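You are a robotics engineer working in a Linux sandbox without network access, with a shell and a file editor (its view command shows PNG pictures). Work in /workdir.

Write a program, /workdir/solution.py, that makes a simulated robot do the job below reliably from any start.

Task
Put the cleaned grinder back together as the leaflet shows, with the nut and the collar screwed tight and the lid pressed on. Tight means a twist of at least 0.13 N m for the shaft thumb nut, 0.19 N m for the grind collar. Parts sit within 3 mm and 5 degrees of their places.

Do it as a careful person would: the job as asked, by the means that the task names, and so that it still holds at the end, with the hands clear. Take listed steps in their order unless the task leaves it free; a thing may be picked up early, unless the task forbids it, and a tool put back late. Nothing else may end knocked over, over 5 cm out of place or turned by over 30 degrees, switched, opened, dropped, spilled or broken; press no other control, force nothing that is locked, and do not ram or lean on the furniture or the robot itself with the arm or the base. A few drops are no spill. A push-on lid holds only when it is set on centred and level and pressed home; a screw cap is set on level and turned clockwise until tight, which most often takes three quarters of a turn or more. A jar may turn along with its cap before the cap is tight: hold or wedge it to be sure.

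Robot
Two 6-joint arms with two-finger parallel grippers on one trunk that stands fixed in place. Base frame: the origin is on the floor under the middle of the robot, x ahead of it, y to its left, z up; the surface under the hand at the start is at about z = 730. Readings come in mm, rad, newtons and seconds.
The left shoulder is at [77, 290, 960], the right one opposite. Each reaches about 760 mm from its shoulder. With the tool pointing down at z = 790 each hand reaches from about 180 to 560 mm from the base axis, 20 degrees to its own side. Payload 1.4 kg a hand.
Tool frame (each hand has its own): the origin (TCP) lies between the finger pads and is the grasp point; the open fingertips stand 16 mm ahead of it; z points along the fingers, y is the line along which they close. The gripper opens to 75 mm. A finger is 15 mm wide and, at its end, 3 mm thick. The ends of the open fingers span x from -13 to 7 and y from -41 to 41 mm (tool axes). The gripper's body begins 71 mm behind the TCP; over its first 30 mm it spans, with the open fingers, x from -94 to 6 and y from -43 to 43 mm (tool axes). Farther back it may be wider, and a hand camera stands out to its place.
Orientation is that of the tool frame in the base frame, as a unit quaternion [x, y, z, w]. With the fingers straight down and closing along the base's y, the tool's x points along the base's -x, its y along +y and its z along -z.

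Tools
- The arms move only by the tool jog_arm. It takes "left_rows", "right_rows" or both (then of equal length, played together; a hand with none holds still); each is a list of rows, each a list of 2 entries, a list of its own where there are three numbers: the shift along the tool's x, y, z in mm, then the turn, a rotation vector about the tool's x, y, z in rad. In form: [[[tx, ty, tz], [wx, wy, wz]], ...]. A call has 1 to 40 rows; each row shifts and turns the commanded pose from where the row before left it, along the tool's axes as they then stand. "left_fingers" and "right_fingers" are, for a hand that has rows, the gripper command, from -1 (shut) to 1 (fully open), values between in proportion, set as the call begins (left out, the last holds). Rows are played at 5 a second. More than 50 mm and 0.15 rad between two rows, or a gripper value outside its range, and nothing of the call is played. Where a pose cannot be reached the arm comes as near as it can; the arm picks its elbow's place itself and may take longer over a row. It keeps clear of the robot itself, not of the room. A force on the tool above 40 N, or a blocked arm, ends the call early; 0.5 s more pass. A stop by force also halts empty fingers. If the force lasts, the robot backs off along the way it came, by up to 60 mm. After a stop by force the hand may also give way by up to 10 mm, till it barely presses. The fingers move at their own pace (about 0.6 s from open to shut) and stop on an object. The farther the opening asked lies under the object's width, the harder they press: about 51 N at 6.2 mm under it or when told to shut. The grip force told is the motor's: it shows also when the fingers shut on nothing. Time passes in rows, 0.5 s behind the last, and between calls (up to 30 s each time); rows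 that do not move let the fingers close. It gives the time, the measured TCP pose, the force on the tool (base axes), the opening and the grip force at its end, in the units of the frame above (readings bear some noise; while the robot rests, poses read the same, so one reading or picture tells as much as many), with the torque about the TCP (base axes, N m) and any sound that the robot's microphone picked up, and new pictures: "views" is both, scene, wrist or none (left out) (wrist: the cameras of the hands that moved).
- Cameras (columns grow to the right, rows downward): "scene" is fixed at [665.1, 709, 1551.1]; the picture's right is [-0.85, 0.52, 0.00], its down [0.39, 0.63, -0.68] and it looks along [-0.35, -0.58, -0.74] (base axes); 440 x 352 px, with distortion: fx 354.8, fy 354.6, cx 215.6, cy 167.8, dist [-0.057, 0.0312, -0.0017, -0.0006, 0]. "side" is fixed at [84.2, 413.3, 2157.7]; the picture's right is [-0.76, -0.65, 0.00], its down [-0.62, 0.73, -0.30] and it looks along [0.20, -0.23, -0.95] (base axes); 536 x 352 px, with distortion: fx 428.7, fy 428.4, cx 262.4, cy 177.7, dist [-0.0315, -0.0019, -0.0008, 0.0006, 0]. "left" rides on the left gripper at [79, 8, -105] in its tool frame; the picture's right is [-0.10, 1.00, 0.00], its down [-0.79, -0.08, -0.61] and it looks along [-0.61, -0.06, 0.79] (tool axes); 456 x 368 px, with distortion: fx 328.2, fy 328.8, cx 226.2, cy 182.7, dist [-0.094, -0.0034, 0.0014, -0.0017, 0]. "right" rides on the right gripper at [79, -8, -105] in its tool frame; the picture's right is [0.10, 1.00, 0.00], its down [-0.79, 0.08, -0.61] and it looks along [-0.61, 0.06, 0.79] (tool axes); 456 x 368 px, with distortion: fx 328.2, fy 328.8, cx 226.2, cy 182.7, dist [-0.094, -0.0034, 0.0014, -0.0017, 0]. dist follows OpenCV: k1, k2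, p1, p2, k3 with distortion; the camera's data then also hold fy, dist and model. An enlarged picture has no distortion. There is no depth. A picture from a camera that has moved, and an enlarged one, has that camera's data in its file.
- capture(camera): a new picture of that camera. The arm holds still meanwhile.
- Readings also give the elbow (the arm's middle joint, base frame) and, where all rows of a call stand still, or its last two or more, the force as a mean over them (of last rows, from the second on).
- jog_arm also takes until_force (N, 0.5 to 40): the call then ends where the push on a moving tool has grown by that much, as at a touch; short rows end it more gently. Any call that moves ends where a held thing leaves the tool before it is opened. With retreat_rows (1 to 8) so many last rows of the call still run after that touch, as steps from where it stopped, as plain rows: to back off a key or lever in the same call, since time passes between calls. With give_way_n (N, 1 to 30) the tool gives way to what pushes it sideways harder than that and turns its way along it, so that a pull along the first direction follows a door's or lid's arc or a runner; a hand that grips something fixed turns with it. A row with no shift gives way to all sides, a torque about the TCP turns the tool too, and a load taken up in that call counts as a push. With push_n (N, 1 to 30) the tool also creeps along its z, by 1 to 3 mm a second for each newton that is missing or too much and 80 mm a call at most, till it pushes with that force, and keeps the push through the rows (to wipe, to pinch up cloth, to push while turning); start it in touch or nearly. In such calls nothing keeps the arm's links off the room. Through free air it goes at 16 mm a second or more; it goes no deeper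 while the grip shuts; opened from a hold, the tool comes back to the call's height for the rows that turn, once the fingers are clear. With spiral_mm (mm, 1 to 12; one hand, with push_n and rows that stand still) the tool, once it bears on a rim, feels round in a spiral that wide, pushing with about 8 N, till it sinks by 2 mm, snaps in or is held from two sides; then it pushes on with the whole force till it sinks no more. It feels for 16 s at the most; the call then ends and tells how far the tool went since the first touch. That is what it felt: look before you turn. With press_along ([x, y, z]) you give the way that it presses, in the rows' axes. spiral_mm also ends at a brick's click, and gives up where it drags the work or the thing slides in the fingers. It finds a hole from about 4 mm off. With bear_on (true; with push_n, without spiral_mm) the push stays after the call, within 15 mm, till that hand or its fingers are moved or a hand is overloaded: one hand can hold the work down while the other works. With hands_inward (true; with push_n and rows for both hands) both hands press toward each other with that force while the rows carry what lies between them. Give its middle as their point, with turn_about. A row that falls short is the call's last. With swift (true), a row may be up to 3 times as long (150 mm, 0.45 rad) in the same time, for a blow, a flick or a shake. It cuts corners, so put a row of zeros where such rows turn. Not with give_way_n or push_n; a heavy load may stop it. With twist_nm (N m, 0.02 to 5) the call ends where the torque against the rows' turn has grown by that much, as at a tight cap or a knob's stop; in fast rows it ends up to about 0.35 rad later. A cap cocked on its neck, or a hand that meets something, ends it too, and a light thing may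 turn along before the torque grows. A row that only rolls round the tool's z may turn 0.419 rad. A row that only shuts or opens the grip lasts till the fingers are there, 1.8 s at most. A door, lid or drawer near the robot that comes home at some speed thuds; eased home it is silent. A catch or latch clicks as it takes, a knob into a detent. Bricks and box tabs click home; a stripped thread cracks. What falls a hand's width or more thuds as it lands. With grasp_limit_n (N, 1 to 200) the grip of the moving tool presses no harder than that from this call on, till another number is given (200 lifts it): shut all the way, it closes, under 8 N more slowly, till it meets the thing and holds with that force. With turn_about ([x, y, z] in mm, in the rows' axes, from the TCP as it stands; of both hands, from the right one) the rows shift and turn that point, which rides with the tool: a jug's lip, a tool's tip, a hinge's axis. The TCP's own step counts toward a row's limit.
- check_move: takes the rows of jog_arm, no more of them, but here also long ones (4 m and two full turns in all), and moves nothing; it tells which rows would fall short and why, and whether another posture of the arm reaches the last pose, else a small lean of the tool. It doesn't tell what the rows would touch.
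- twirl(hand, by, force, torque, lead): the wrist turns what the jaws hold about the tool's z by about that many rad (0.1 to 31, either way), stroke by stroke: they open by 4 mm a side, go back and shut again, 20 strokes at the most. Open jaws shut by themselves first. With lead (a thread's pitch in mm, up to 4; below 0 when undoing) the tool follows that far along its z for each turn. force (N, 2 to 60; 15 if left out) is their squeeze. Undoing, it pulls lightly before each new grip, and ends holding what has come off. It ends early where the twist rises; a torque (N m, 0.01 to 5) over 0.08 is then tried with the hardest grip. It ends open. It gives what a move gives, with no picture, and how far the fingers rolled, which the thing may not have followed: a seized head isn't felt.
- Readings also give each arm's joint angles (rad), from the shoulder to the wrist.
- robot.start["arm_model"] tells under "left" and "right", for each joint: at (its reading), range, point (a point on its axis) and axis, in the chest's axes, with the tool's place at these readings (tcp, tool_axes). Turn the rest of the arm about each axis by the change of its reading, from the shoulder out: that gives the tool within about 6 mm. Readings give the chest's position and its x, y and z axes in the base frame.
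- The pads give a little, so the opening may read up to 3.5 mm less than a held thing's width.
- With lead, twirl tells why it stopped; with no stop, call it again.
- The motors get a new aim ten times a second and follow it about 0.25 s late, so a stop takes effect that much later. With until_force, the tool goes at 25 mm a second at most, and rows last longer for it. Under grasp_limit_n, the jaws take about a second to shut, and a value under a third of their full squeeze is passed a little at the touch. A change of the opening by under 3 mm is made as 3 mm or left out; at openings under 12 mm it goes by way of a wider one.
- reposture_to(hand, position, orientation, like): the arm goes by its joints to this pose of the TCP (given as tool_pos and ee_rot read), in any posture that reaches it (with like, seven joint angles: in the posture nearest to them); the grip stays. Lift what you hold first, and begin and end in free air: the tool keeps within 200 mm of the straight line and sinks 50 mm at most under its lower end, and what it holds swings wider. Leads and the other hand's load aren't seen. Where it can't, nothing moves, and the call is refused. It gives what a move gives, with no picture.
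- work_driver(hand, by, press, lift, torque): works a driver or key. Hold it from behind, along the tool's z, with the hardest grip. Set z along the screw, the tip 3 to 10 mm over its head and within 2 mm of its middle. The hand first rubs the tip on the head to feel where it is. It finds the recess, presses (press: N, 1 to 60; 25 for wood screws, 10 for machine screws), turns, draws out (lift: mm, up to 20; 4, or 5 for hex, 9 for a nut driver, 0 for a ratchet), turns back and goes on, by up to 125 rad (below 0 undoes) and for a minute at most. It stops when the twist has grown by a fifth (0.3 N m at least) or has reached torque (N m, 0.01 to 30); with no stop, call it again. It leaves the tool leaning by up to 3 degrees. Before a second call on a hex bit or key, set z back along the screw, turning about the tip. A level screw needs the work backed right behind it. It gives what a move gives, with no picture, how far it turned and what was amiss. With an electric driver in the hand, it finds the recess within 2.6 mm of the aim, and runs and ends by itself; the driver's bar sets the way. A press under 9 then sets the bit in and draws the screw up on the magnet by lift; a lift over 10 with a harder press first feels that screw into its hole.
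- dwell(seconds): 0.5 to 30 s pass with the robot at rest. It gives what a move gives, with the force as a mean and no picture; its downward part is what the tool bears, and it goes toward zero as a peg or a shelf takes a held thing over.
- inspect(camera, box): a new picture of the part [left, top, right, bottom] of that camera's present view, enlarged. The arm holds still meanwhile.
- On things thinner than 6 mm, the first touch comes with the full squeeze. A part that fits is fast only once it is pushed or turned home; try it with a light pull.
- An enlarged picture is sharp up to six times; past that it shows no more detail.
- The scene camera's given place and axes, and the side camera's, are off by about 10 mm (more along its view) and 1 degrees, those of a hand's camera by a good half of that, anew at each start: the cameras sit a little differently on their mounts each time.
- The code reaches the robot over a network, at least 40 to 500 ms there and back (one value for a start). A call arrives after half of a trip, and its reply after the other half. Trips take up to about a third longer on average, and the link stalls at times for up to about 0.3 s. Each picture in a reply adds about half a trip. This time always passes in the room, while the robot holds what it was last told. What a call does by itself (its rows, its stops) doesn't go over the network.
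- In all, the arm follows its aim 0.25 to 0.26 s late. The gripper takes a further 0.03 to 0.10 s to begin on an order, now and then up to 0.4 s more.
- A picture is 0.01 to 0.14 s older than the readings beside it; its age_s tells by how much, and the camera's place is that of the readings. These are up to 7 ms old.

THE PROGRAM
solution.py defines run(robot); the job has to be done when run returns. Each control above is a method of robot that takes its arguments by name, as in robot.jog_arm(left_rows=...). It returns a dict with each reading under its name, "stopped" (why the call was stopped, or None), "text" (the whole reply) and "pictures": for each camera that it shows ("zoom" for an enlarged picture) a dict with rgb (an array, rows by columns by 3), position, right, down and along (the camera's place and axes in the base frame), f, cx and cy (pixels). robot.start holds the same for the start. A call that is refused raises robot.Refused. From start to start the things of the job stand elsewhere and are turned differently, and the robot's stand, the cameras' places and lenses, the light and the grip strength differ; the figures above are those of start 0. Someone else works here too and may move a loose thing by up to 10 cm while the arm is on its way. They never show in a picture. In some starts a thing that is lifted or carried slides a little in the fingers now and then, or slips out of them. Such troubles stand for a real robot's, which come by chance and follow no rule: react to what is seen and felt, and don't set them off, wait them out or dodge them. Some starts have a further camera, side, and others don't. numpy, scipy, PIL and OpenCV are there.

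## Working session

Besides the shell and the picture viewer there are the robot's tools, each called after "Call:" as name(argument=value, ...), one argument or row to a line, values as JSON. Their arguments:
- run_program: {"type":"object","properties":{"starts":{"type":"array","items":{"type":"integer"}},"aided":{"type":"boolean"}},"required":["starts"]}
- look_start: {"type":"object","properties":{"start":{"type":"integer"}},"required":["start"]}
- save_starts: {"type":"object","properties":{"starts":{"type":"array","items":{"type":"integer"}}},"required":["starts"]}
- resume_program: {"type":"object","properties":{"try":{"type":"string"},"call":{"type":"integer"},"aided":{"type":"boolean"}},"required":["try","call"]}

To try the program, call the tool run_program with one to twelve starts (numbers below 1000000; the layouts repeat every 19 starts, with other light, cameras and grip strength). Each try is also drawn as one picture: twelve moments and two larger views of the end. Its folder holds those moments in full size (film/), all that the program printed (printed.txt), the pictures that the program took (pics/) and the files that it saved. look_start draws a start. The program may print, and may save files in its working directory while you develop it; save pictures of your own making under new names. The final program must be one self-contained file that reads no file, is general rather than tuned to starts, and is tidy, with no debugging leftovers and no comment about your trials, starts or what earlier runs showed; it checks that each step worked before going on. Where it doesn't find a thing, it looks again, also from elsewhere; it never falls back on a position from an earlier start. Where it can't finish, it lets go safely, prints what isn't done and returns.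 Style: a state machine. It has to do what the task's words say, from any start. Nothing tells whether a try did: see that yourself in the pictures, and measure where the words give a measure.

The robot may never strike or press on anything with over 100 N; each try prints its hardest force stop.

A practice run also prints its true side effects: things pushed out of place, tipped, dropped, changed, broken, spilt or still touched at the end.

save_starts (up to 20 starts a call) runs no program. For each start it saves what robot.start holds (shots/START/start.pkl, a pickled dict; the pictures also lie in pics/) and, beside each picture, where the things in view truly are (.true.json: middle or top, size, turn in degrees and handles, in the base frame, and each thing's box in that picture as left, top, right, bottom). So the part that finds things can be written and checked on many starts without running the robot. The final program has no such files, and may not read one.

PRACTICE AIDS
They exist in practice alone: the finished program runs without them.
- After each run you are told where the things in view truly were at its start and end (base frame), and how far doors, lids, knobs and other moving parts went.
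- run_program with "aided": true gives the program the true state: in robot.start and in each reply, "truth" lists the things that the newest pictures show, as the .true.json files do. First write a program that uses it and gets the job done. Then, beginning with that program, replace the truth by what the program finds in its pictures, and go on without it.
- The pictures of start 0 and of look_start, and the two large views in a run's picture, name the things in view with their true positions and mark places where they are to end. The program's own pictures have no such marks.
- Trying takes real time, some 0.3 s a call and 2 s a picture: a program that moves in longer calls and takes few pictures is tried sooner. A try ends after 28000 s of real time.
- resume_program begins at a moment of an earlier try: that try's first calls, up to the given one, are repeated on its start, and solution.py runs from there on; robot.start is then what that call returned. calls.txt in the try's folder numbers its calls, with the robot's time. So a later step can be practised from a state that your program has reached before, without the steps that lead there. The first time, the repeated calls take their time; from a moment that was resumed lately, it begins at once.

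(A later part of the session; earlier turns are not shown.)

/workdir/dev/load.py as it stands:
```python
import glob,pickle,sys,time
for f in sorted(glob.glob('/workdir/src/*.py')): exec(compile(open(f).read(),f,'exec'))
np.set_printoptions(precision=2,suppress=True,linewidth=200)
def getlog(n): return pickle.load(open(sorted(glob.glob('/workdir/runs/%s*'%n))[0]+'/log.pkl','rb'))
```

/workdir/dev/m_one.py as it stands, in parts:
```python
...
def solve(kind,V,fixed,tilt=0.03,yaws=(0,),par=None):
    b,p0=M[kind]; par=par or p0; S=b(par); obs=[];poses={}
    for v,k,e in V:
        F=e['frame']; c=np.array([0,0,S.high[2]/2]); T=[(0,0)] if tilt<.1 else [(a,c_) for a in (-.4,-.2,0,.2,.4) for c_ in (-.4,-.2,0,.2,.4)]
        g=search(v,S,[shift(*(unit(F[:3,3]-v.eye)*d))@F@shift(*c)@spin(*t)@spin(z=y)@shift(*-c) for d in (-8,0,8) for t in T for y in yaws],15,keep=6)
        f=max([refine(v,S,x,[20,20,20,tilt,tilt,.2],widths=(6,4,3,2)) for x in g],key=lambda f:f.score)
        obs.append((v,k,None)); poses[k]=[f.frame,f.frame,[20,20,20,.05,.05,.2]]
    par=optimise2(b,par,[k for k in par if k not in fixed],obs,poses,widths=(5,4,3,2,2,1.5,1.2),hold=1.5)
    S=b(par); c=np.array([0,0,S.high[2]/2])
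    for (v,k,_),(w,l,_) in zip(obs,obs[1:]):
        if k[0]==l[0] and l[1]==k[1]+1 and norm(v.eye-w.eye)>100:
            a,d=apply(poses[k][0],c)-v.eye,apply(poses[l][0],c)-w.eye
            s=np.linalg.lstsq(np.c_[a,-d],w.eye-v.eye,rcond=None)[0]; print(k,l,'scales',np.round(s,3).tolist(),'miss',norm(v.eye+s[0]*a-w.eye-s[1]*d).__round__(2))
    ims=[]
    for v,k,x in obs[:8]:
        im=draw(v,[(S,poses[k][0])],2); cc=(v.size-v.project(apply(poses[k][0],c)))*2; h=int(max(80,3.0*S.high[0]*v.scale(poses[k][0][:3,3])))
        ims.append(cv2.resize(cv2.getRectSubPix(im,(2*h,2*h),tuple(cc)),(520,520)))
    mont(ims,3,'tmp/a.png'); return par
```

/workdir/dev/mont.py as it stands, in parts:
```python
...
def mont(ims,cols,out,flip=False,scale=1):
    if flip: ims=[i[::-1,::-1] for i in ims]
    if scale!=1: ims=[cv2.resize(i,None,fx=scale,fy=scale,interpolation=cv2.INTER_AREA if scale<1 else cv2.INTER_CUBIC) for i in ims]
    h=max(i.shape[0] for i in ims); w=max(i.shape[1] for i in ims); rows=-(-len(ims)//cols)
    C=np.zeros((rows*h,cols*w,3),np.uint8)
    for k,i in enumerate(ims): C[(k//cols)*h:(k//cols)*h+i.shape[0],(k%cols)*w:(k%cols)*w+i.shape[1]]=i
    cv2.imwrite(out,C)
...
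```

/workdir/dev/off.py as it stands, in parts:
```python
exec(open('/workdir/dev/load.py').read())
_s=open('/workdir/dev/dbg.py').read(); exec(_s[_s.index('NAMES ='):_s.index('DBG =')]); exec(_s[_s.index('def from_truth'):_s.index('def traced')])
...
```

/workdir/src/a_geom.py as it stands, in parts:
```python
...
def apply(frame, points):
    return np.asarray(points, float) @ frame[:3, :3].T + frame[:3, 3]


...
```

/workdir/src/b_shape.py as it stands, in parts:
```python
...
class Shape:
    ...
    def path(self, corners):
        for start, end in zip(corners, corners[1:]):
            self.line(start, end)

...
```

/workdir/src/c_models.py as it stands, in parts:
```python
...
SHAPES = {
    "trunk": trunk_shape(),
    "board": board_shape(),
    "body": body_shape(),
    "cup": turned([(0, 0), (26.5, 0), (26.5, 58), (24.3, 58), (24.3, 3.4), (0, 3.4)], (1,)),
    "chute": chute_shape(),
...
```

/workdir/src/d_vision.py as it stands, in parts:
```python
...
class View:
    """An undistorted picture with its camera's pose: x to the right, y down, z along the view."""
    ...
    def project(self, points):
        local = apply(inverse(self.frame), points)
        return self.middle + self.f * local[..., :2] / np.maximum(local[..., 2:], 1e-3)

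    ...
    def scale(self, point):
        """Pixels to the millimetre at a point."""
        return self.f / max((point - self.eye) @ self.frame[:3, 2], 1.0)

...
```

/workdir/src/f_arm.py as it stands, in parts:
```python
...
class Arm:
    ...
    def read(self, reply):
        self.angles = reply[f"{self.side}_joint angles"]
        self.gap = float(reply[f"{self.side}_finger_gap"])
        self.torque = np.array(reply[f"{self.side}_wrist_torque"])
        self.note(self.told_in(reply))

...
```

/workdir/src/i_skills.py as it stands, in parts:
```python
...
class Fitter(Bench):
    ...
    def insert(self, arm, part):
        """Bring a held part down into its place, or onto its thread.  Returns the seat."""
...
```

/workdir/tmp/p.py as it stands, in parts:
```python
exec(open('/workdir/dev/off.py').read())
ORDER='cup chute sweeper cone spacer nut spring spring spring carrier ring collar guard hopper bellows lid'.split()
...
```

Call:
run_program(
  starts=[7,11,1,13,10,0,14,15],
  aided=true,
)

```text
start 7: the program ran to its end; ended at 192 s after 97 calls; force stops 0; side effects: gr base is still touched; gr spring1 is still touched; picture: runs/031_start7/film.png
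truly, at the start (base frame, mm): blue grinder body middle [313.0, -20.0, 827.0], turned -91.0 degrees; catch cup middle [318.0, 86.0, 769.0], turned -47.0 degrees; grinder chute middle [207.0, 203.0, 757.0], turned 138.0 degrees; brass sweeper middle [211.0, 424.0, 736.0], turned 117.0 degrees; cone burr middle [363.0, 276.0, 748.0], turned -31.0 degrees; white spacer middle [325.0, 355.0, 750.0], turned -91.0 degrees; carrier spring middle [417.0, 77.0, 747.0], turned -23.0 degrees; carrier spring middle [279.0, 237.0, 747.0], turned 149.0 degrees; carrier spring middle [391.0, 110.0, 747.0], turned 26.0 degrees; red burr carrier middle [349.0, 179.0, 752.0], turned -88.0 degrees; ring burr middle [348.0, 426.0, 741.0], turned -57.0 degrees; orange bean guard middle [182.0, -314.0, 755.0], turned -90.0 degrees; blue hopper middle [266.0, -391.0, 758.0], turned 19.0 degrees; rubber bellows middle [420.0, -240.0, 759.0], turned -74.0 degrees; shaft thumb nut middle [422.0, 291.0, 746.0], turned -173.0 degrees; grind collar middle [280.0, -165.0, 762.0], turned 176.0 degrees
truly, at the end (base frame, mm): blue grinder body middle [313.0, -20.0, 827.0], turned -91.0 degrees; catch cup middle [318.0, 86.0, 769.0], turned -47.0 degrees; grinder chute middle [207.0, 203.0, 757.0], turned 138.0 degrees; brass sweeper middle [211.0, 424.0, 736.0], turned 117.0 degrees; cone burr middle [363.0, 276.0, 748.0], turned -31.0 degrees; white spacer middle [325.0, 355.0, 750.0], turned -91.0 degrees; carrier spring middle [332.0, -50.0, 877.0], turned -48.0 degrees; carrier spring middle [334.0, 11.0, 891.0], turned 106.0 degrees; carrier spring middle [391.0, 110.0, 747.0], turned 26.0 degrees; red burr carrier middle [349.0, 179.0, 752.0], turned -88.0 degrees; ring burr middle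 [348.0, 426.0, 741.0], turned -57.0 degrees; orange bean guard middle [182.0, -314.0, 755.0], turned -90.0 degrees; blue hopper middle [266.0, -391.0, 758.0], turned 19.0 degrees; rubber bellows middle [420.0, -240.0, 759.0], turned -74.0 degrees; shaft thumb nut middle [422.0, 291.0, 746.0], turned -173.0 degrees; grind collar middle [280.0, -165.0, 762.0], turned 176.0 degrees
== spring [c8 t17 r24]
   truth [([332.0, -51.0, 877.0], -48.0, 0), ([279.0, 237.0, 747.0], 149.0, 0), ([391.0, 110.0, 747.0], 26.0, 0)] z 130.00353098913956
CHECKPOINT spring call 40 [c40 t84 r142]
== spring [c40 t84 r142]
insert the spring does not go in
Traceback (most recent call last):
  File "solution.py", line 1939, in run
    try: work(robot)
         ~~~~^^^^^^^
  File "solution.py", line 1994, in work
    elif (x, y) in ((313, -20), (377, -5), (506, -80)): crown(b); top(b)
                                                        ~~~~~^^^
  File "solution.py", line 1974, in crown
    for p in b.T['spring']: do(b, p)
                            ~~^^^^^^
  File "solution.py", line 1960, in do
    try: seat = b.insert(arm, part)
                ~~~~~~~~^^^^^^^^^^^
  File "solution.py", line 1657, in insert
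    raise Setback(f"the {part.kind} does not go in")
<run_path>.Setback: the spring does not go in

[c97 t191 r312]

start 11: the program ran to its end; ended at 223 s after 115 calls; force stops 0; side effects: gr base is still touched; gr spring2 is still touched; picture: runs/031_start11/film.png
truly, at the start (base frame, mm): blue grinder body middle [377.0, -5.0, 827.0], turned -90.0 degrees; catch cup middle [352.0, 194.0, 769.0], turned -95.0 degrees; grinder chute middle [494.0, -8.0, 757.0], turned 177.0 degrees; brass sweeper middle [221.0, 369.0, 741.0], turned 139.0 degrees; cone burr middle [314.0, 322.0, 748.0], turned -79.0 degrees; white spacer middle [380.0, 370.0, 750.0], turned -90.0 degrees; carrier spring middle [339.0, 262.0, 747.0], turned -48.0 degrees; carrier spring middle [455.0, 119.0, 747.0], turned 48.0 degrees; carrier spring middle [389.0, 141.0, 747.0], turned -172.0 degrees; red burr carrier middle [482.0, 179.0, 752.0], turned -169.0 degrees; ring burr middle [492.0, 410.0, 751.0], turned -111.0 degrees; orange bean guard middle [227.0, -267.0, 751.0], turned 127.0 degrees; blue hopper middle [357.0, -307.0, 758.0], turned -165.0 degrees; rubber bellows middle [435.0, -216.0, 759.0], turned 87.0 degrees; shaft thumb nut middle [222.0, 292.0, 736.0], turned -46.0 degrees; grind collar middle [328.0, -134.0, 762.0], turned -72.0 degrees
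truly, at the end (base frame, mm): blue grinder body middle [377.0, -5.0, 827.0], turned -90.0 degrees; catch cup middle [352.0, 194.0, 769.0], turned -95.0 degrees; grinder chute middle [494.0, -8.0, 757.0], turned 177.0 degrees; brass sweeper middle [221.0, 369.0, 741.0], turned 139.0 degrees; cone burr middle [314.0, 322.0, 748.0], turned -79.0 degrees; white spacer middle [380.0, 370.0, 750.0], turned -90.0 degrees; carrier spring middle [398.0, -34.0, 877.0], turned -73.0 degrees; carrier spring middle [449.0, -4.0, 877.0], turned -44.0 degrees; carrier spring middle [397.0, 26.0, 892.0], turned 165.0 degrees; red burr carrier middle [482.0, 179.0, 752.0], turned -169.0 degrees; ring burr middle [492.0, 410.0, 751.0], turned -111.0 degrees; orange bean guard middle [227.0, -267.0, 751.0], turned 127.0 degrees; blue hopper middle [357.0, -307.0, 758.0], turned -165.0 degrees; rubber bellows middle [435.0, -216.0, 759.0], turned 87.0 degrees; shaft thumb nut middle [222.0, 292.0, 736.0], turned -46.0 degrees; grind collar middle [328.0, -134.0, 762.0], turned -72.0 degrees
== spring [c8 t16 r20]
   truth [([398.0, -35.0, 877.0], -73.0, 0), ([455.0, 119.0, 747.0], 48.0, 0), ([389.0, 141.0, 747.0], -172.0, 0)] z 130.02528457065148
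CHECKPOINT spring call 35 [c35 t69 r109]
== spring [c35 t69 r109]
   truth [([398.0, -35.0, 877.0], -73.0, 0), ([449.0, -5.0, 877.0], -44.0, 0), ([389.0, 141.0, 747.0], -172.0, 0)] z 129.95376897679978
CHECKPOINT spring call 63 [c63 t117 r172]
== spring [c63 t117 r172]
insert the spring does not go in
Traceback (most recent call last):
  File "solution.py", line 1939, in run
    try: work(robot)
         ~~~~^^^^^^^
  File "solution.py", line 1994, in work
    elif (x, y) in ((313, -20), (377, -5), (506, -80)): crown(b); top(b)
                                                        ~~~~~^^^
  File "solution.py", line 1974, in crown
    for p in b.T['spring']: do(b, p)
                            ~~^^^^^^
  File "solution.py", line 1960, in do
    try: seat = b.insert(arm, part)
                ~~~~~~~~^^^^^^^^^^^
  File "solution.py", line 1657, in insert
    raise Setback(f"the {part.kind} does not go in")
<run_path>.Setback: the spring does not go in

[c115 t222 r344]

start 1: the program ran to its end; ended at 87 s after 39 calls; force stops 0; side effects: gr spring0 is still touched; picture: runs/031_start1/film.png
truly, at the start (base frame, mm): blue grinder body middle [506.0, -80.0, 827.0], turned 85.0 degrees; catch cup middle [453.0, 53.0, 769.0], turned -115.0 degrees; grinder chute middle [649.0, 15.0, 757.0], turned -4.0 degrees; brass sweeper middle [427.0, 218.0, 746.0], turned -147.0 degrees; cone burr middle [379.0, 394.0, 738.0], turned -122.0 degrees; white spacer middle [477.0, 319.0, 750.0], turned -90.0 degrees; carrier spring middle [550.0, 28.0, 747.0], turned 59.0 degrees; carrier spring middle [520.0, 150.0, 747.0], turned 94.0 degrees; carrier spring middle [555.0, 172.0, 747.0], turned 82.0 degrees; red burr carrier middle [598.0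, 114.0, 752.0], turned -90.0 degrees; ring burr middle [629.0, 206.0, 751.0], turned 149.0 degrees; orange bean guard middle [327.0, -365.0, 752.0], turned -28.0 degrees; blue hopper middle [496.0, -428.0, 758.0], turned 83.0 degrees; rubber bellows middle [639.0, -256.0, 759.0], turned -32.0 degrees; shaft thumb nut middle [537.0, 375.0, 736.0], turned -30.0 degrees; grind collar middle [498.0, -232.0, 762.0], turned 31.0 degrees
truly, at the end (base frame, mm): blue grinder body middle [506.0, -80.0, 827.0], turned 85.0 degrees; catch cup middle [453.0, 53.0, 769.0], turned -115.0 degrees; grinder chute middle [649.0, 15.0, 757.0], turned -4.0 degrees; brass sweeper middle [427.0, 218.0, 746.0], turned -147.0 degrees; cone burr middle [379.0, 394.0, 738.0], turned -122.0 degrees; white spacer middle [477.0, 319.0, 750.0], turned -90.0 degrees; carrier spring middle [483.0, -49.0, 886.0], turned 53.0 degrees; carrier spring middle [520.0, 150.0, 747.0], turned 94.0 degrees; carrier spring middle [555.0, 172.0, 747.0], turned 82.0 degrees; red burr carrier middle [598.0, 114.0, 752.0], turned -90.0 degrees; ring burr middle [629.0, 206.0, 751.0], turned 149.0 degrees; orange bean guard middle [327.0, -365.0, 752.0], turned -28.0 degrees; blue hopper middle [496.0, -428.0, 758.0], turned 83.0 degrees; rubber bellows middle [639.0, -256.0, 759.0], turned -32.0 degrees; shaft thumb nut middle [537.0, 375.0, 736.0], turned -30.0 degrees; grind collar middle [498.0, -232.0, 762.0], turned 31.0 degrees
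== spring [c8 t18 r27]
insert the left arm cannot reach there
n do
    try: seat = b.insert(arm, part)
                ~~~~~~~~^^^^^^^^^^^
  File "solution.py", line 1644, in insert
    arm.line_up(goal, way, clear, 0.8, look)
    ~~~~~~~~~~~^^^^^^^^^^^^^^^^^^^^^^^^^^^^^
  File "solution.py", line 1096, in line_up
    self.glide(shift(*(height * way)) @ goal(), way, gain, **options)
    ~~~~~~~~~~^^^^^^^^^^^^^^^^^^^^^^^^^^^^^^^^^^^^^^^^^^^^^^^^^^^^^^^
  File "solution.py", line 1892, in g
    t = time.process_time(); r = f(self, *a, **k); x = show(self, r, time.process_time() - t, *a, **k)
                                 ~^^^^^^^^^^^^^^^
  File "solution.py", line 1070, in glide
    path = self.line(shift(*self.bias) @ goal, way, self.RUN_UP * np.array([0.7, 1, 1, 0.85, 0.7, 0.5, 0.3, 0.12, 0]))
  File "solution.py", line 1061, in line
    raise Setback(f"the {self.side} arm cannot reach there")
<run_path>.Setback: the left arm cannot reach there

[c39 t85 r130]

start 13: the program ran to its end; ended at 144 s after 102 calls; force stops 0; side effects: none; picture: runs/031_start13/film.png
truly, at the start (base frame, mm): blue grinder body middle [433.0, 23.0, 827.0], turned 87.0 degrees; catch cup middle [276.0, 141.0, 769.0], turned 115.0 degrees; grinder chute middle [208.0, 222.0, 757.0], turned 9.0 degrees; brass sweeper middle [193.0, 393.0, 746.0], turned 53.0 degrees; cone burr middle [347.0, 430.0, 743.0], turned -149.0 degrees; white spacer middle [330.0, 370.0, 750.0], turned -90.0 degrees; carrier spring middle [395.0, 222.0, 747.0], turned 169.0 degrees; carrier spring middle [348.0, 254.0, 747.0], turned -2.0 degrees; carrier spring middle [358.0, 209.0, 747.0], turned -15.0 degrees; red burr carrier middle [451.0, 140.0, 752.0], turned -1.0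 degrees; ring burr middle [518.0, 302.0, 749.0], turned -85.0 degrees; orange bean guard middle [408.0, -419.0, 755.0], turned 64.0 degrees; blue hopper middle [283.0, -291.0, 758.0], turned 169.0 degrees; rubber bellows middle [504.0, -103.0, 759.0], turned -167.0 degrees; shaft thumb nut middle [444.0, 333.0, 746.0], turned 73.0 degrees; grind collar middle [292.0, -177.0, 762.0], turned -71.0 degrees
truly, at the end (base frame, mm): blue grinder body middle [433.0, 23.0, 827.0], turned 87.0 degrees; catch cup middle [276.0, 141.0, 769.0], turned 115.0 degrees; grinder chute middle [208.0, 222.0, 757.0], turned 9.0 degrees; brass sweeper middle [193.0, 393.0, 746.0], turned 53.0 degrees; cone burr middle [347.0, 430.0, 743.0], turned -149.0 degrees; white spacer middle [330.0, 370.0, 750.0], turned -90.0 degrees; carrier spring middle [395.0, 222.0, 747.0], turned 169.0 degrees; carrier spring middle [348.0, 254.0, 747.0], turned -2.0 degrees; carrier spring middle [358.0, 209.0, 747.0], turned -15.0 degrees; red burr carrier middle [451.0, 140.0, 752.0], turned -1.0 degrees; ring burr middle [518.0, 302.0, 749.0], turned -85.0 degrees; orange bean guard middle [394.0, 25.0, 928.0], turned 119.0 degrees; blue hopper middle [280.0, -299.0, 758.0], turned 169.0 degrees; rubber bellows middle [504.0, -103.0, 759.0], turned -167.0 degrees; shaft thumb nut middle [444.0, 333.0, 746.0], turned 73.0 degrees; grind collar middle [395.0, 25.0, 909.0], turned -57.0 degrees
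== collar [c8 t17 r22]
take the collar is not where it was
insert the collar cannot be seated as it is held
   truth [([395.0, 25.0, 909.0], -57.0, 0)] z 146.4769094139806
CHECKPOINT collar call 25 [c25 t50 r80]
screw the left arm cannot reach there
collar z 146.4769094139806
CHECKPOINT collared call 28 [c28 t58 r85]
== guard [c28 t58 r85]
   truth [([394.0, 25.0, 928.0], 119.0, 0)] z 172.71280026853617
CHECKPOINT guard call 53 [c53 t95 r133]
== hopper [c53 t95 r133]
take the right arm was stopped: out of reach
insert the hopper cannot be seated as it is held
   truth [([280.0, -299.0, 758.0], 169.0, 0)] z -0.08259140636175744
CHECKPOINT hopper call 102 [c102 t142 r172]
== bellows [c102 t142 r172]
take no way to take the bellows
take no way to take the bellows
take no way to take the bellows
Traceback (most recent call last):
  File "solution.py", line 1939, in run
    try: work(robot)
         ~~~~^^^^^^^
  File "solution.py", line 1995, in work
    elif (x, y) in ((433, 23),): top(b)
                                 ~~~^^^
  File "solution.py", line 1984, in top
    RECIPES['bellows'].seat = (0, 0, true_z(b, 'hopper') + 30); do(b, b.T['bellows'][0], True)
                                                                ~~^^^^^^^^^^^^^^^^^^^^^^^^^^^^
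  File "solution.py", line 1960, in do
    try: seat = b.insert(arm, part)
                         ^^^
UnboundLocalError: cannot access local variable 'arm' where it is not associated with a value

[c102 t142 r187]

start 10: the program ran to its end; ended at 606 s after 311 calls; force stops 0; side effects: none; picture: runs/031_start10/film.png
truly, at the start (base frame, mm): blue grinder body middle [477.0, -5.0, 827.0], turned -90.0 degrees; catch cup middle [447.0, 97.0, 769.0], turned 12.0 degrees; grinder chute middle [677.0, 65.0, 744.0], turned 138.0 degrees; brass sweeper middle [335.0, 370.0, 744.0], turned -123.0 degrees; cone burr middle [548.0, 441.0, 738.0], turned 43.0 degrees; white spacer middle [480.0, 370.0, 750.0], turned -90.0 degrees; carrier spring middle [467.0, 237.0, 747.0], turned 180.0 degrees; carrier spring middle [432.0, 213.0, 747.0], turned -41.0 degrees; carrier spring middle [505.0, 198.0, 747.0], turned 170.0 degrees; red burr carrier middle [575.0, 115.0, 752.0], turned 21.0 degrees; ring burr middle [348.0, 451.0, 741.0], turned -147.0 degrees; orange bean guard middle [331.0, -258.0, 752.0], turned 163.0 degrees; blue hopper middle [636.0, -331.0, 758.0], turned 169.0 degrees; rubber bellows middle [670.0, -220.0, 757.0], turned 101.0 degrees; shaft thumb nut middle [553.0, 374.0, 746.0], turned 9.0 degrees; grind collar middle [415.0, -155.0, 762.0], turned -90.0 degrees
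truly, at the end (base frame, mm): blue grinder body middle [477.0, -5.0, 827.0], turned -90.0 degrees; catch cup middle [447.0, 97.0, 769.0], turned 12.0 degrees; grinder chute middle [677.0, 65.0, 744.0], turned 138.0 degrees; brass sweeper middle [516.0, -5.0, 876.0], turned 143.0 degrees; cone burr middle [516.0, -5.0, 890.0], turned -37.0 degrees; white spacer middle [531.0, -19.0, 874.0], turned -87.0 degrees; carrier spring middle [467.0, 237.0, 747.0], turned 180.0 degrees; carrier spring middle [432.0, 213.0, 747.0], turned -41.0 degrees; carrier spring middle [505.0, 198.0, 747.0], turned 170.0 degrees; red burr carrier middle [575.0, 115.0, 752.0], turned 21.0 degrees; ring burr middle [348.0, 451.0, 741.0], turned -147.0 degrees; orange bean guard middle [331.0, -258.0, 752.0], turned 163.0 degrees; blue hopper middle [636.0, -331.0, 758.0], turned 169.0 degrees; rubber bellows middle [670.0, -220.0, 757.0], turned 101.0 degrees; shaft thumb nut middle [515.0, -5.0, 909.0], turned -32.0 degrees; grind collar middle [415.0, -155.0, 762.0], turned -90.0 degrees
== sweeper [c8 t18 r20]
   truth [([515.0, -5.0, 876.0], 143.0, 0)] z 130.00303995955267
CHECKPOINT sweeper call 41 [c41 t92 r140]
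== cone [c41 t92 r140]
   truth [([515.0, -5.0, 890.0], -39.0, 0)] z 141.37459821586563
CHECKPOINT cone call 71 [c71 t153 r219]
== spacer [c71 t153 r219]
   truth [([529.0, -21.0, 878.0], -96.0, 62)] z 135.9579070236398
CHECKPOINT spacer call 110 [c110 t236 r372]
== nut [c110 t236 r372]
   truth [([515.0, -5.0, 916.0], -32.0, 0)] z 170.03836969270816
CHECKPOINT nut call 136 [c136 t281 r433]
CHECKPOINT tight call 311 [c311 t606 r956]
[c311 t606 r956]

start 0: the program ran to its end; ended at 91 s after 48 calls; force stops 0; side effects: none; picture: runs/031_start0/film.png
truly, at the start (base frame, mm): blue grinder body middle [488.0, 5.0, 827.0], turned 82.0 degrees; catch cup middle [401.0, 115.0, 769.0], turned -82.0 degrees; grinder chute middle [319.0, 210.0, 757.0], turned -172.0 degrees; brass sweeper middle [320.0, 375.0, 746.0], turned 147.0 degrees; cone burr middle [455.0, 465.0, 738.0], turned -162.0 degrees; white spacer middle [414.0, 368.0, 750.0], turned -89.0 degrees; carrier spring middle [436.0, 204.0, 747.0], turned 21.0 degrees; carrier spring middle [381.0, 213.0, 747.0], turned 127.0 degrees; carrier spring middle [420.0, 168.0, 747.0], turned 62.0 degrees; red burr carrier middle [509.0, 194.0, 752.0], turned -105.0 degrees; ring burr middle [599.0, 362.0, 750.0], turned 119.0 degrees; orange bean guard middle [535.0, -393.0, 755.0], turned -7.0 degrees; blue hopper middle [407.0, -345.0, 758.0], turned 101.0 degrees; rubber bellows middle [596.0, -112.0, 759.0], turned -8.0 degrees; shaft thumb nut middle [499.0, 344.0, 746.0], turned -7.0 degrees; grind collar middle [379.0, -141.0, 762.0], turned 137.0 degrees
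truly, at the end (base frame, mm): blue grinder body middle [488.0, 5.0, 827.0], turned 82.0 degrees; catch cup middle [538.0, -2.0, 793.0], turned -103.0 degrees; grinder chute middle [319.0, 210.0, 757.0], turned -172.0 degrees; brass sweeper middle [320.0, 375.0, 746.0], turned 147.0 degrees; cone burr middle [455.0, 465.0, 738.0], turned -162.0 degrees; white spacer middle [414.0, 368.0, 750.0], turned -89.0 degrees; carrier spring middle [436.0, 204.0, 747.0], turned 21.0 degrees; carrier spring middle [381.0, 213.0, 747.0], turned 127.0 degrees; carrier spring middle [420.0, 168.0, 747.0], turned 62.0 degrees; red burr carrier middle [509.0, 194.0, 752.0], turned -105.0 degrees; ring burr middle [599.0, 362.0, 750.0], turned 119.0 degrees; orange bean guard middle [535.0, -393.0, 755.0], turned -7.0 degrees; rubber bellows middle [596.0, -112.0, 759.0], turned -8.0 degrees; shaft thumb nut middle [499.0, 344.0, 746.0], turned -7.0 degrees; grind collar middle [379.0, -141.0, 762.0], turned 137.0 degrees; walnut bellows lid middle [593.0, -291.0, 749.0], turned 159.0 degrees
== cup [c8 t16 r21]
   truth [([538.0, -2.0, 793.0], -103.0, 0)] z 23.99426629285847
CHECKPOINT cup call 42 [c42 t88 r132]
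== chute [c42 t88 r132]
take no way to take the chute
take no way to take the chute
take no way to take the chute
Traceback (most recent call last):
  File "solution.py", line 1939, in run
    try: work(robot)
         ~~~~^^^^^^^
  File "solution.py", line 1996, in work
    else: do(b, T['cup'][0]); do(b, T['chute'][0], True)
                              ~~^^^^^^^^^^^^^^^^^^^^^^^^
  File "solution.py", line 1960, in do
    try: seat = b.insert(arm, part)
                         ^^^
UnboundLocalError: cannot access local variable 'arm' where it is not associated with a value

[c48 t88 r135]

start 14: the program ran to its end; ended at 100 s after 50 calls; force stops 1, the hardest at 40 N; side effects: gr cup is still touched; gr base is still touched; picture: runs/031_start14/film.png
truly, at the start (base frame, mm): blue grinder body middle [321.0, 93.0, 827.0], turned -110.0 degrees; catch cup middle [300.0, 225.0, 769.0], turned -90.0 degrees; grinder chute middle [243.0, 271.0, 757.0], turned 176.0 degrees; brass sweeper middle [373.0, 574.0, 736.0], turned -82.0 degrees; cone burr middle [566.0, 379.0, 746.0], turned -89.0 degrees; white spacer middle [380.0, 470.0, 750.0], turned -90.0 degrees; carrier spring middle [365.0, 222.0, 747.0], turned -23.0 degrees; carrier spring middle [372.0, 356.0, 747.0], turned 131.0 degrees; carrier spring middle [463.0, 154.0, 747.0], turned -176.0 degrees; red burr carrier middle [505.0, 250.0, 752.0], turned -104.0 degrees; ring burr middle [454.0, 391.0, 751.0], turned 36.0 degrees; orange bean guard middle [268.0, -219.0, 755.0], turned -137.0 degrees; blue hopper middle [268.0, -306.0, 758.0], turned 19.0 degrees; rubber bellows middle [417.0, -61.0, 759.0], turned 146.0 degrees; shaft thumb nut middle [441.0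, 501.0, 746.0], turned -114.0 degrees; grind collar middle [315.0, -55.0, 762.0], turned -90.0 degrees
truly, at the end (base frame, mm): blue grinder body middle [322.0, 93.0, 827.0], turned -110.0 degrees; catch cup middle [271.0, 121.0, 803.0], turned -110.0 degrees; grinder chute middle [243.0, 271.0, 757.0], turned 176.0 degrees; brass sweeper middle [373.0, 574.0, 736.0], turned -82.0 degrees; cone burr middle [567.0, 379.0, 746.0], turned -89.0 degrees; white spacer middle [380.0, 470.0, 750.0], turned -90.0 degrees; carrier spring middle [365.0, 222.0, 747.0], turned -23.0 degrees; carrier spring middle [372.0, 356.0, 747.0], turned 131.0 degrees; carrier spring middle [463.0, 154.0, 747.0], turned -176.0 degrees; red burr carrier middle [505.0, 250.0, 752.0], turned -104.0 degrees; ring burr middle [454.0, 391.0, 751.0], turned 36.0 degrees; orange bean guard middle [268.0, -219.0, 755.0], turned -137.0 degrees; blue hopper middle [268.0, -306.0, 758.0], turned 19.0 degrees; rubber bellows middle [417.0, -61.0, 759.0], turned 146.0 degrees; shaft thumb nut middle [441.0, 501.0, 746.0], turned -114.0 degrees; grind collar middle [315.0, -55.0, 762.0], turned -90.0 degrees
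== cup [c8 t16 r26]
insert the left arm was stopped: stopped in row 7 (left hand): the force on the tool passed its limit at 40 N (the readings are from after the stop); the commanded pose is now the measured one
^^^^^^^^^^
  File "solution.py", line 1648, in insert
    arm.advance(aim, 2 if level > recipe.guide - 6 else 4)
    ~~~~~~~~~~~^^^^^^^^^^^^^^^^^^^^^^^^^^^^^^^^^^^^^^^^^^^
  File "solution.py", line 1892, in g
    t = time.process_time(); r = f(self, *a, **k); x = show(self, r, time.process_time() - t, *a, **k)
                                 ~^^^^^^^^^^^^^^^
  File "solution.py", line 1083, in advance
    self.follow(path[1:] - path[0] + self.chain.solve(self.aim), **options)
    ~~~~~~~~~~~^^^^^^^^^^^^^^^^^^^^^^^^^^^^^^^^^^^^^^^^^^^^^^^^^^^^^^^^^^^^
  File "solution.py", line 1022, in follow
    raise Setback(f"the {self.side} arm was stopped: {reply['stopped'] or 'out of reach'}")
<run_path>.Setback: the left arm was stopped: stopped in row 7 (left hand): the force on the tool passed its limit at 40 N (the readings are from after the stop); the commanded pose is now the measured one

[c50 t100 r204]

start 15: the program ran to its end; ended at 108 s after 54 calls; force stops 0; side effects: none; picture: runs/031_start15/film.png
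truly, at the start (base frame, mm): blue grinder body middle [434.0, 98.0, 827.0], turned -89.0 degrees; catch cup middle [359.0, 355.0, 769.0], turned -44.0 degrees; grinder chute middle [299.0, 52.0, 750.0], turned -84.0 degrees; brass sweeper middle [285.0, 439.0, 744.0], turned -174.0 degrees; cone burr middle [275.0, 355.0, 738.0], turned 60.0 degrees; white spacer middle [429.0, 473.0, 750.0], turned -89.0 degrees; carrier spring middle [496.0, 268.0, 747.0], turned 79.0 degrees; carrier spring middle [481.0, 215.0, 747.0], turned -180.0 degrees; carrier spring middle [479.0, 190.0, 747.0], turned -32.0 degrees; red burr carrier middle [390.0, 227.0, 752.0], turned -24.0 degrees; ring burr middle [497.0, 431.0, 751.0], turned 117.0 degrees; orange bean guard middle [516.0, -300.0, 755.0], turned -75.0 degrees; blue hopper middle [320.0, -244.0, 758.0], turned 104.0 degrees; rubber bellows middle [571.0, -100.0, 759.0], turned 13.0 degrees; shaft thumb nut middle [347.0, 499.0, 746.0], turned 65.0 degrees; grind collar middle [410.0, -90.0, 762.0], turned -3.0 degrees
truly, at the end (base frame, mm): blue grinder body middle [434.0, 98.0, 827.0], turned -89.0 degrees; catch cup middle [383.0, 96.0, 793.0], turned -54.0 degrees; grinder chute middle [299.0, 52.0, 750.0], turned -84.0 degrees; brass sweeper middle [285.0, 439.0, 744.0], turned -174.0 degrees; cone burr middle [275.0, 355.0, 738.0], turned 60.0 degrees; white spacer middle [429.0, 473.0, 750.0], turned -89.0 degrees; carrier spring middle [496.0, 268.0, 747.0], turned 79.0 degrees; carrier spring middle [481.0, 215.0, 747.0], turned -180.0 degrees; carrier spring middle [479.0, 190.0, 747.0], turned -32.0 degrees; red burr carrier middle [390.0, 227.0, 752.0], turned -24.0 degrees; ring burr middle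 [497.0, 431.0, 751.0], turned 117.0 degrees; orange bean guard middle [516.0, -300.0, 755.0], turned -75.0 degrees; blue hopper middle [320.0, -244.0, 758.0], turned 104.0 degrees; rubber bellows middle [571.0, -100.0, 759.0], turned 13.0 degrees; shaft thumb nut middle [347.0, 499.0, 746.0], turned 65.0 degrees; grind collar middle [410.0, -90.0, 762.0], turned -3.0 degrees
== cup [c8 t16 r24]
   truth [([383.0, 96.0, 793.0], -54.0, 0)] z 24.0272375356019
CHECKPOINT cup call 48 [c48 t94 r160]
== chute [c48 t94 r160]
take the chute is not where it was
take no way to take the chute
take no way to take the chute
Traceback (most recent call last):
  File "solution.py", line 1939, in run
    try: work(robot)
         ~~~~^^^^^^^
  File "solution.py", line 1996, in work
    else: do(b, T['cup'][0]); do(b, T['chute'][0], True)
                              ~~^^^^^^^^^^^^^^^^^^^^^^^^
  File "solution.py", line 1960, in do
    try: seat = b.insert(arm, part)
                         ^^^
UnboundLocalError: cannot access local variable 'arm' where it is not associated with a value

[c54 t108 r171]
```

```bash
cd /workdir; grep -v "body 0\.[6-9]" runs/031_start7/dbg.txt | cut -c1-130 | sed -n 5,110p
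```

```text
   pic5 l spring 0.64/98 moved(cam) [ 2.2 -1.9 -0.2] err [ 0.5  1.4 -0. ] tilt 0.0/0
   plan_grasp 1.6s ('left', 0.87, 23, 'pitch 15', 'pad [ 0.   0.  12.7]')
   pic6 l spring 0.64/98 moved(cam) [-0.3 -0.2  0.4] err [ 0.6  1.2 -0. ] tilt 0.0/0
   plan_grasp 1.5s ('left', 0.87, 23, 'pitch 15', 'pad [ 0.   0.  12.7]')
   glide miss [ 0.16 -0.66 -0.7 ] bias [ 0.13 -0.53 -0.56]
   pic7 l spring 0.67/98 moved(cam) [ 0.2  0.2 -0.4] err [ 0.3  1.2 -0. ] tilt 0.0/0
   advance miss [ 0.06 -1.14  0.61]
   grip (0, 20) -> 8.4
   pic8 l spring 0.79/38 moved(cam) [-0.1  0.5 -0.3] err [0.2 0.2 0.5] tilt 2.2/0
   glide miss [-0.08 -0.87 -0.44] bias [-0.06 -0.7  -0.35]
   pic9 l spring 0.71/32 moved(cam) [-0.  -0.1  1.1] err [0.8 0.3 0. ] tilt 0.8/2
   pic10 r spring 0.71/26 moved(cam) [ 0.2  0.5 -0.1] err [1.  0.6 0.4] tilt 0.5/2
   offset [ 0.76 -0.14 12.37] tilt 0.5
   advance miss [-0.39 -0.29 -7.77]
   offset [ 0.18  0.3  11.8 ] tilt 0.6
   wiggle miss [-0.23 -0.34 -9.69]
   offset [ 0.15  0.41 11.74] tilt 0.6
   pic11 l spring 0.72/28 moved(cam) [ 0.  -0.2  0.1] err [ 0.8  0.5 -0.2] tilt 1.0/2
   pic12 r spring 0.75/22 moved(cam) [-0.1  0.1  0.2] err [ 1.   0.6 -0.1] tilt 2.1/2
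   offset [ 0.87  0.03 11.89] tilt 2.1
   glide miss [-0.84 -0.8  -0.32] bias [-0.74 -1.34 -0.61]
   pic13 l spring 0.75/30 moved(cam) [-0.  -0.1  0.1] err [1.2 0.4 0.4] tilt 0.4/3
   pic14 r spring 0.74/25 moved(cam) [ 0.   0.2 -0.1] err [1.2 0.5 0.6] tilt 0.1/3
   offset [ 0.31  0.53 12.59] tilt 0.1
   advance miss [-0.09 -0.55 -7.58]
   offset [-0.2   0.48 11.6 ] tilt 0.3
   wiggle miss [ 0.44 -0.6  -4.57]
   offset [-0.82  0.16  6.56] tilt 0.2
   advance miss [ 0.93 -0.24 -2.27]
   offset [-0.89 -0.5   6.26] tilt 0.2
   pic15 l spring 0.78/27 moved(cam) [-0.2 -0.2  0. ] err [ 0.9  0.2 -0.5] tilt 1.7/2
   pic16 r spring 0.74/21 moved(cam) [-0.1  0.2  0.1] err [ 1.1  0.3 -0.4] tilt 1.8/2
   offset [-0.58 -0.25  6.6 ] tilt 1.8
   grip (14.4,) -> 14.4
   pic17 l spring 0.70/64 moved(cam) [-0.4 -0.9  0.9] err [ 1.4  1.  -1.2] tilt 2.6/0
   pic18 r spring 0.71/98 moved(cam) [ 0.3  0.6 -0.2] err [ 1.2  1.3 -0.7] tilt 1.8/0
   offset [-0.32 -0.17 -0.65] tilt 1.8
   truth [([332.0, -51.0, 877.0], -48.0, 0), ([279.0, 237.0, 747.0], 149.0, 0), ([391.0, 110.0, 747.0], 26.0, 0)] z 130.0035309891
CHECKPOINT spring call 40 [c40 t84 r142]
== spring [c40 t84 r142]
   plan_grasp 4.0s ('right', 1.28, 23, 'pitch 25', 'pad [ 0.   0.  12.7]')
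   pic19 r spring 0.65/98 moved(cam) [3.7 2.7 1.6] err [-1.6  1.8  0. ] tilt 0.0/0
   plan_grasp 0.6s ('right', 1.3, 23, 'pitch 25', 'pad [ 0.   0.  12.7]')
   glide miss [-0.53  1.76 -1.4 ] bias [-0.42  1.41 -1.12]
   pic20 r spring 0.64/98 moved(cam) [-0.   0.2  0.1] err [-1.6  1.7  0. ] tilt 0.0/0
   glide miss [ 0.78 -0.21 -0.21] bias [-0.03  1.3  -1.22]
   advance miss [ 0.16  0.21 -0.14]
   grip (0, 20) -> 8.8
   pic21 r spring 0.72/49 moved(cam) [ 0.   1.3 -1.3] err [1.1 0.4 0.7] tilt 0.7/0
   pic22 r spring 0.73/49 moved(cam) [ 0.   0.1 -0.2] err [0.6 0.8 0.4] tilt 0.7/1
   glide miss [-0.17  1.9   0.32] bias [-0.14  1.52  0.26]
   pic23 r spring 0.75/42 moved(cam) [ 0. -0.  0.] err [1.1 0.7 0.3] tilt 0.3/1
   pic24 l spring 0.74/18 moved(cam) [0.2 0.1 0.1] err [1.3 0.3 0.3] tilt 0.3/1
   glide miss [ 1.11 -1.4  -2.08] bias [ 0.42  0.82 -0.78]
   pic25 r spring 0.67/42 moved(cam) [ 0. -0. -0.] err [ 0.6 -0.2  0.5] tilt 0.3/1
   pic26 l spring 0.74/17 moved(cam) [0.1 0.2 0.1] err [ 0.7 -0.4  0.6] tilt 0.1/1
   offset [ 0.85  0.37 14.64] tilt 0.1
   advance miss [ -0.06  -0.01 -11.61]
   offset [ 0.04 -0.27 13.86] tilt 0.7
   wiggle miss [  0.83  -0.41 -13.63]
   offset [ 0.76  0.34 13.93] tilt 1.3
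   pic27 r spring 0.71/42 moved(cam) [ 0. -0.  0.] err [ 1.1 -0.4  0.1] tilt 0.9/2
   pic28 l spring 0.74/17 moved(cam) [-0.2  0.5  0.3] err [ 0.9 -0.6  0.5] tilt 0.5/2
   offset [ 0.72  0.33 14.49] tilt 0.5
   glide miss [-1.04  1.1  -2.97] bias [-0.42  1.7  -3.16]
   pic29 r spring 0.72/42 moved(cam) [ 0.1 -0.1  0. ] err [ 0.8 -0.6  1. ] tilt 0.3/2
   pic30 l spring 0.65/22 moved(cam) [ 0.4 -0.3 -0.2] err [ 1.3 -0.4  0.8] tilt 0.5/2
   glide miss [ 1.21 -1.82  2.12] bias [ 0.19  0.79 -2.1 ]
   pic31 r spring 0.69/43 moved(cam) [-0.  -0.1  0. ] err [ 1.  -0.3  1.1] tilt 0.1/3
   pic32 l spring 0.76/17 moved(cam) [ 0.2 -0.1 -0.1] err [ 1.2 -0.2  1. ] tilt 0.3/3
   glide miss [0.2  0.56 1.01] bias [ 0.27  1.01 -1.69]
   offset [-0.47  0.34 11.19] tilt 0.1
   advance miss [ 0.4  -0.08 -7.96]
   offset [ 0.21  0.3  10.17] tilt 0.2
   wiggle miss [ 0.17  0.41 -9.93]
   offset [-0.29  0.09 10.18] tilt 0.6
   pic33 r spring 0.74/41 moved(cam) [-0.3 -0.3  0.2] err [ 1.7 -0.3  0.2] tilt 1.1/3
   pic34 l spring 0.87/13 moved(cam) [-0.3  0.4  0.4] err [ 1.3 -0.7  0.5] tilt 1.9/3
   offset [-0.76  0.13 10.53] tilt 1.9
   glide miss [0.36 1.03 1.23] bias [ 0.55  1.84 -0.71]
   pic35 r spring 0.79/41 moved(cam) [-0.  -0.1  0. ] err [ 1.2 -0.3 -0.1] tilt 0.3/3
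   pic36 l spring 0.80/13 moved(cam) [ 0.3 -0.3 -0. ] err [ 1.5 -0.3 -0.3] tilt 0.4/3
   glide miss [ 0.32 -0.36 -2.37] bias [ 0.72  1.65 -1.89]
   pic37 r spring 0.74/42 moved(cam) [0. 0. 0.] err [ 1.5 -0.8  0.5] tilt 0.2/3
   pic38 l spring 0.76/18 moved(cam) [-0.   0.2  0.1] err [ 1.5 -0.9  0.6] tilt 0.5/3
   offset [ 0.11 -0.16 14.64] tilt 0.5
   advance miss [  0.45  -0.58 -11.37]
   offset [ 0.64  0.04 13.63] tilt 0.8
   wiggle miss [  0.41  -0.78 -13.43]
   offset [ 0.92 -0.12 13.71] tilt 1.0
   pic39 r spring 0.81/41 moved(cam) [0.7 0.2 0. ] err [ 1.3 -0.1  0.5] tilt 2.6/4
   pic40 l spring 0.75/24 moved(cam) [ 0.2 -0.1 -0.1] err [ 1.5 -0.1  0.4] tilt 2.9/4
   offset [ 1.2  -0.56 14.43] tilt 2.9
   glide miss [-1.45  0.85 -2.63] bias [-0.44  2.33 -3.99]
   pic41 r spring 0.70/42 moved(cam) [0.  0.  0.1] err [ 0.9 -0.1 -0.1] tilt 0.6/1
   pic42 l spring 0.69/18 moved(cam) [ 0. -0. -0.] err [ 0.9 -0.1 -0.1] tilt 0.9/1
   glide miss [ 1.51 -1.36 -2.27] bias [ 0.31  1.65 -5.13]
   pic43 r spring 0.72/42 moved(cam) [-0. -0. -0.] err [1.  0.5 0.3] tilt 0.3/2
   pic44 l spring 0.73/18 moved(cam) [0.1 0.1 0. ] err [1.  0.4 0.4] tilt 0.5/2
   offset [ 0.69  0.26 14.44] tilt 0.5
   advance miss [  0.98  -0.52 -11.29]
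   offset [ 0.94  0.54 13.58] tilt 1.1
   wiggle miss [  0.27   0.1  -13.49]
   offset [ 0.13 -0.   13.77] tilt 1.0
   pic45 r spring 0.70/42 moved(cam) [-0.2 -0.1  0. ] err [ 1.4 -0.7 -0. ] tilt 0.0/3
   pic46 l spring 0.72/17 moved(cam) [-0.1  0.3  0.1] err [ 1.2 -0.9  0.3] tilt 0.7/3
```

```bash
cd /workdir; cat > dev/crop.py <<'E'
# usage: crop.py RUN n,n,n kind halfsize_mm cols [overlay]
exec(open('/workdir/dev/load.py').read())
sys.path.insert(0,'/workdir/dev'); from mont import mont
log=getlog(sys.argv[1]); ims=[]; W=int(sys.argv[6]) if len(sys.argv)>6 else 440
for n in map(int,sys.argv[2].split(',')):
    e=[e for e in log if e['n']==n and e['kind']==sys.argv[3]][0]; v=View(e['pic']); S=SHAPES[sys.argv[3]]; c=apply(e['frame'],(0,0,S.high[2]*.7))
    h=float(sys.argv[4])*v.scale(c); uv=v.project(c); k=W/2/h
    im=cv2.warpAffine(np.ascontiguousarray(v.rgb[...,::-1]),np.array([[-k,0,W/2+k*uv[0]],[0,-k,W/2+k*uv[1]]]),(W,W),flags=cv2.INTER_CUBIC)
    im=(255*np.clip(im/170.,0,1)**0.7).astype(np.uint8); cv2.putText(im,str(n),(3,18),0,0.6,(0,255,255),2); ims.append(im)
mont(ims,int(sys.argv[5]),'tmp/a.png')
E
python3 dev/crop.py 031_start7 11,12,15,16,27,28,33,34 spring 26 4 390
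```

```text
(no output)
```

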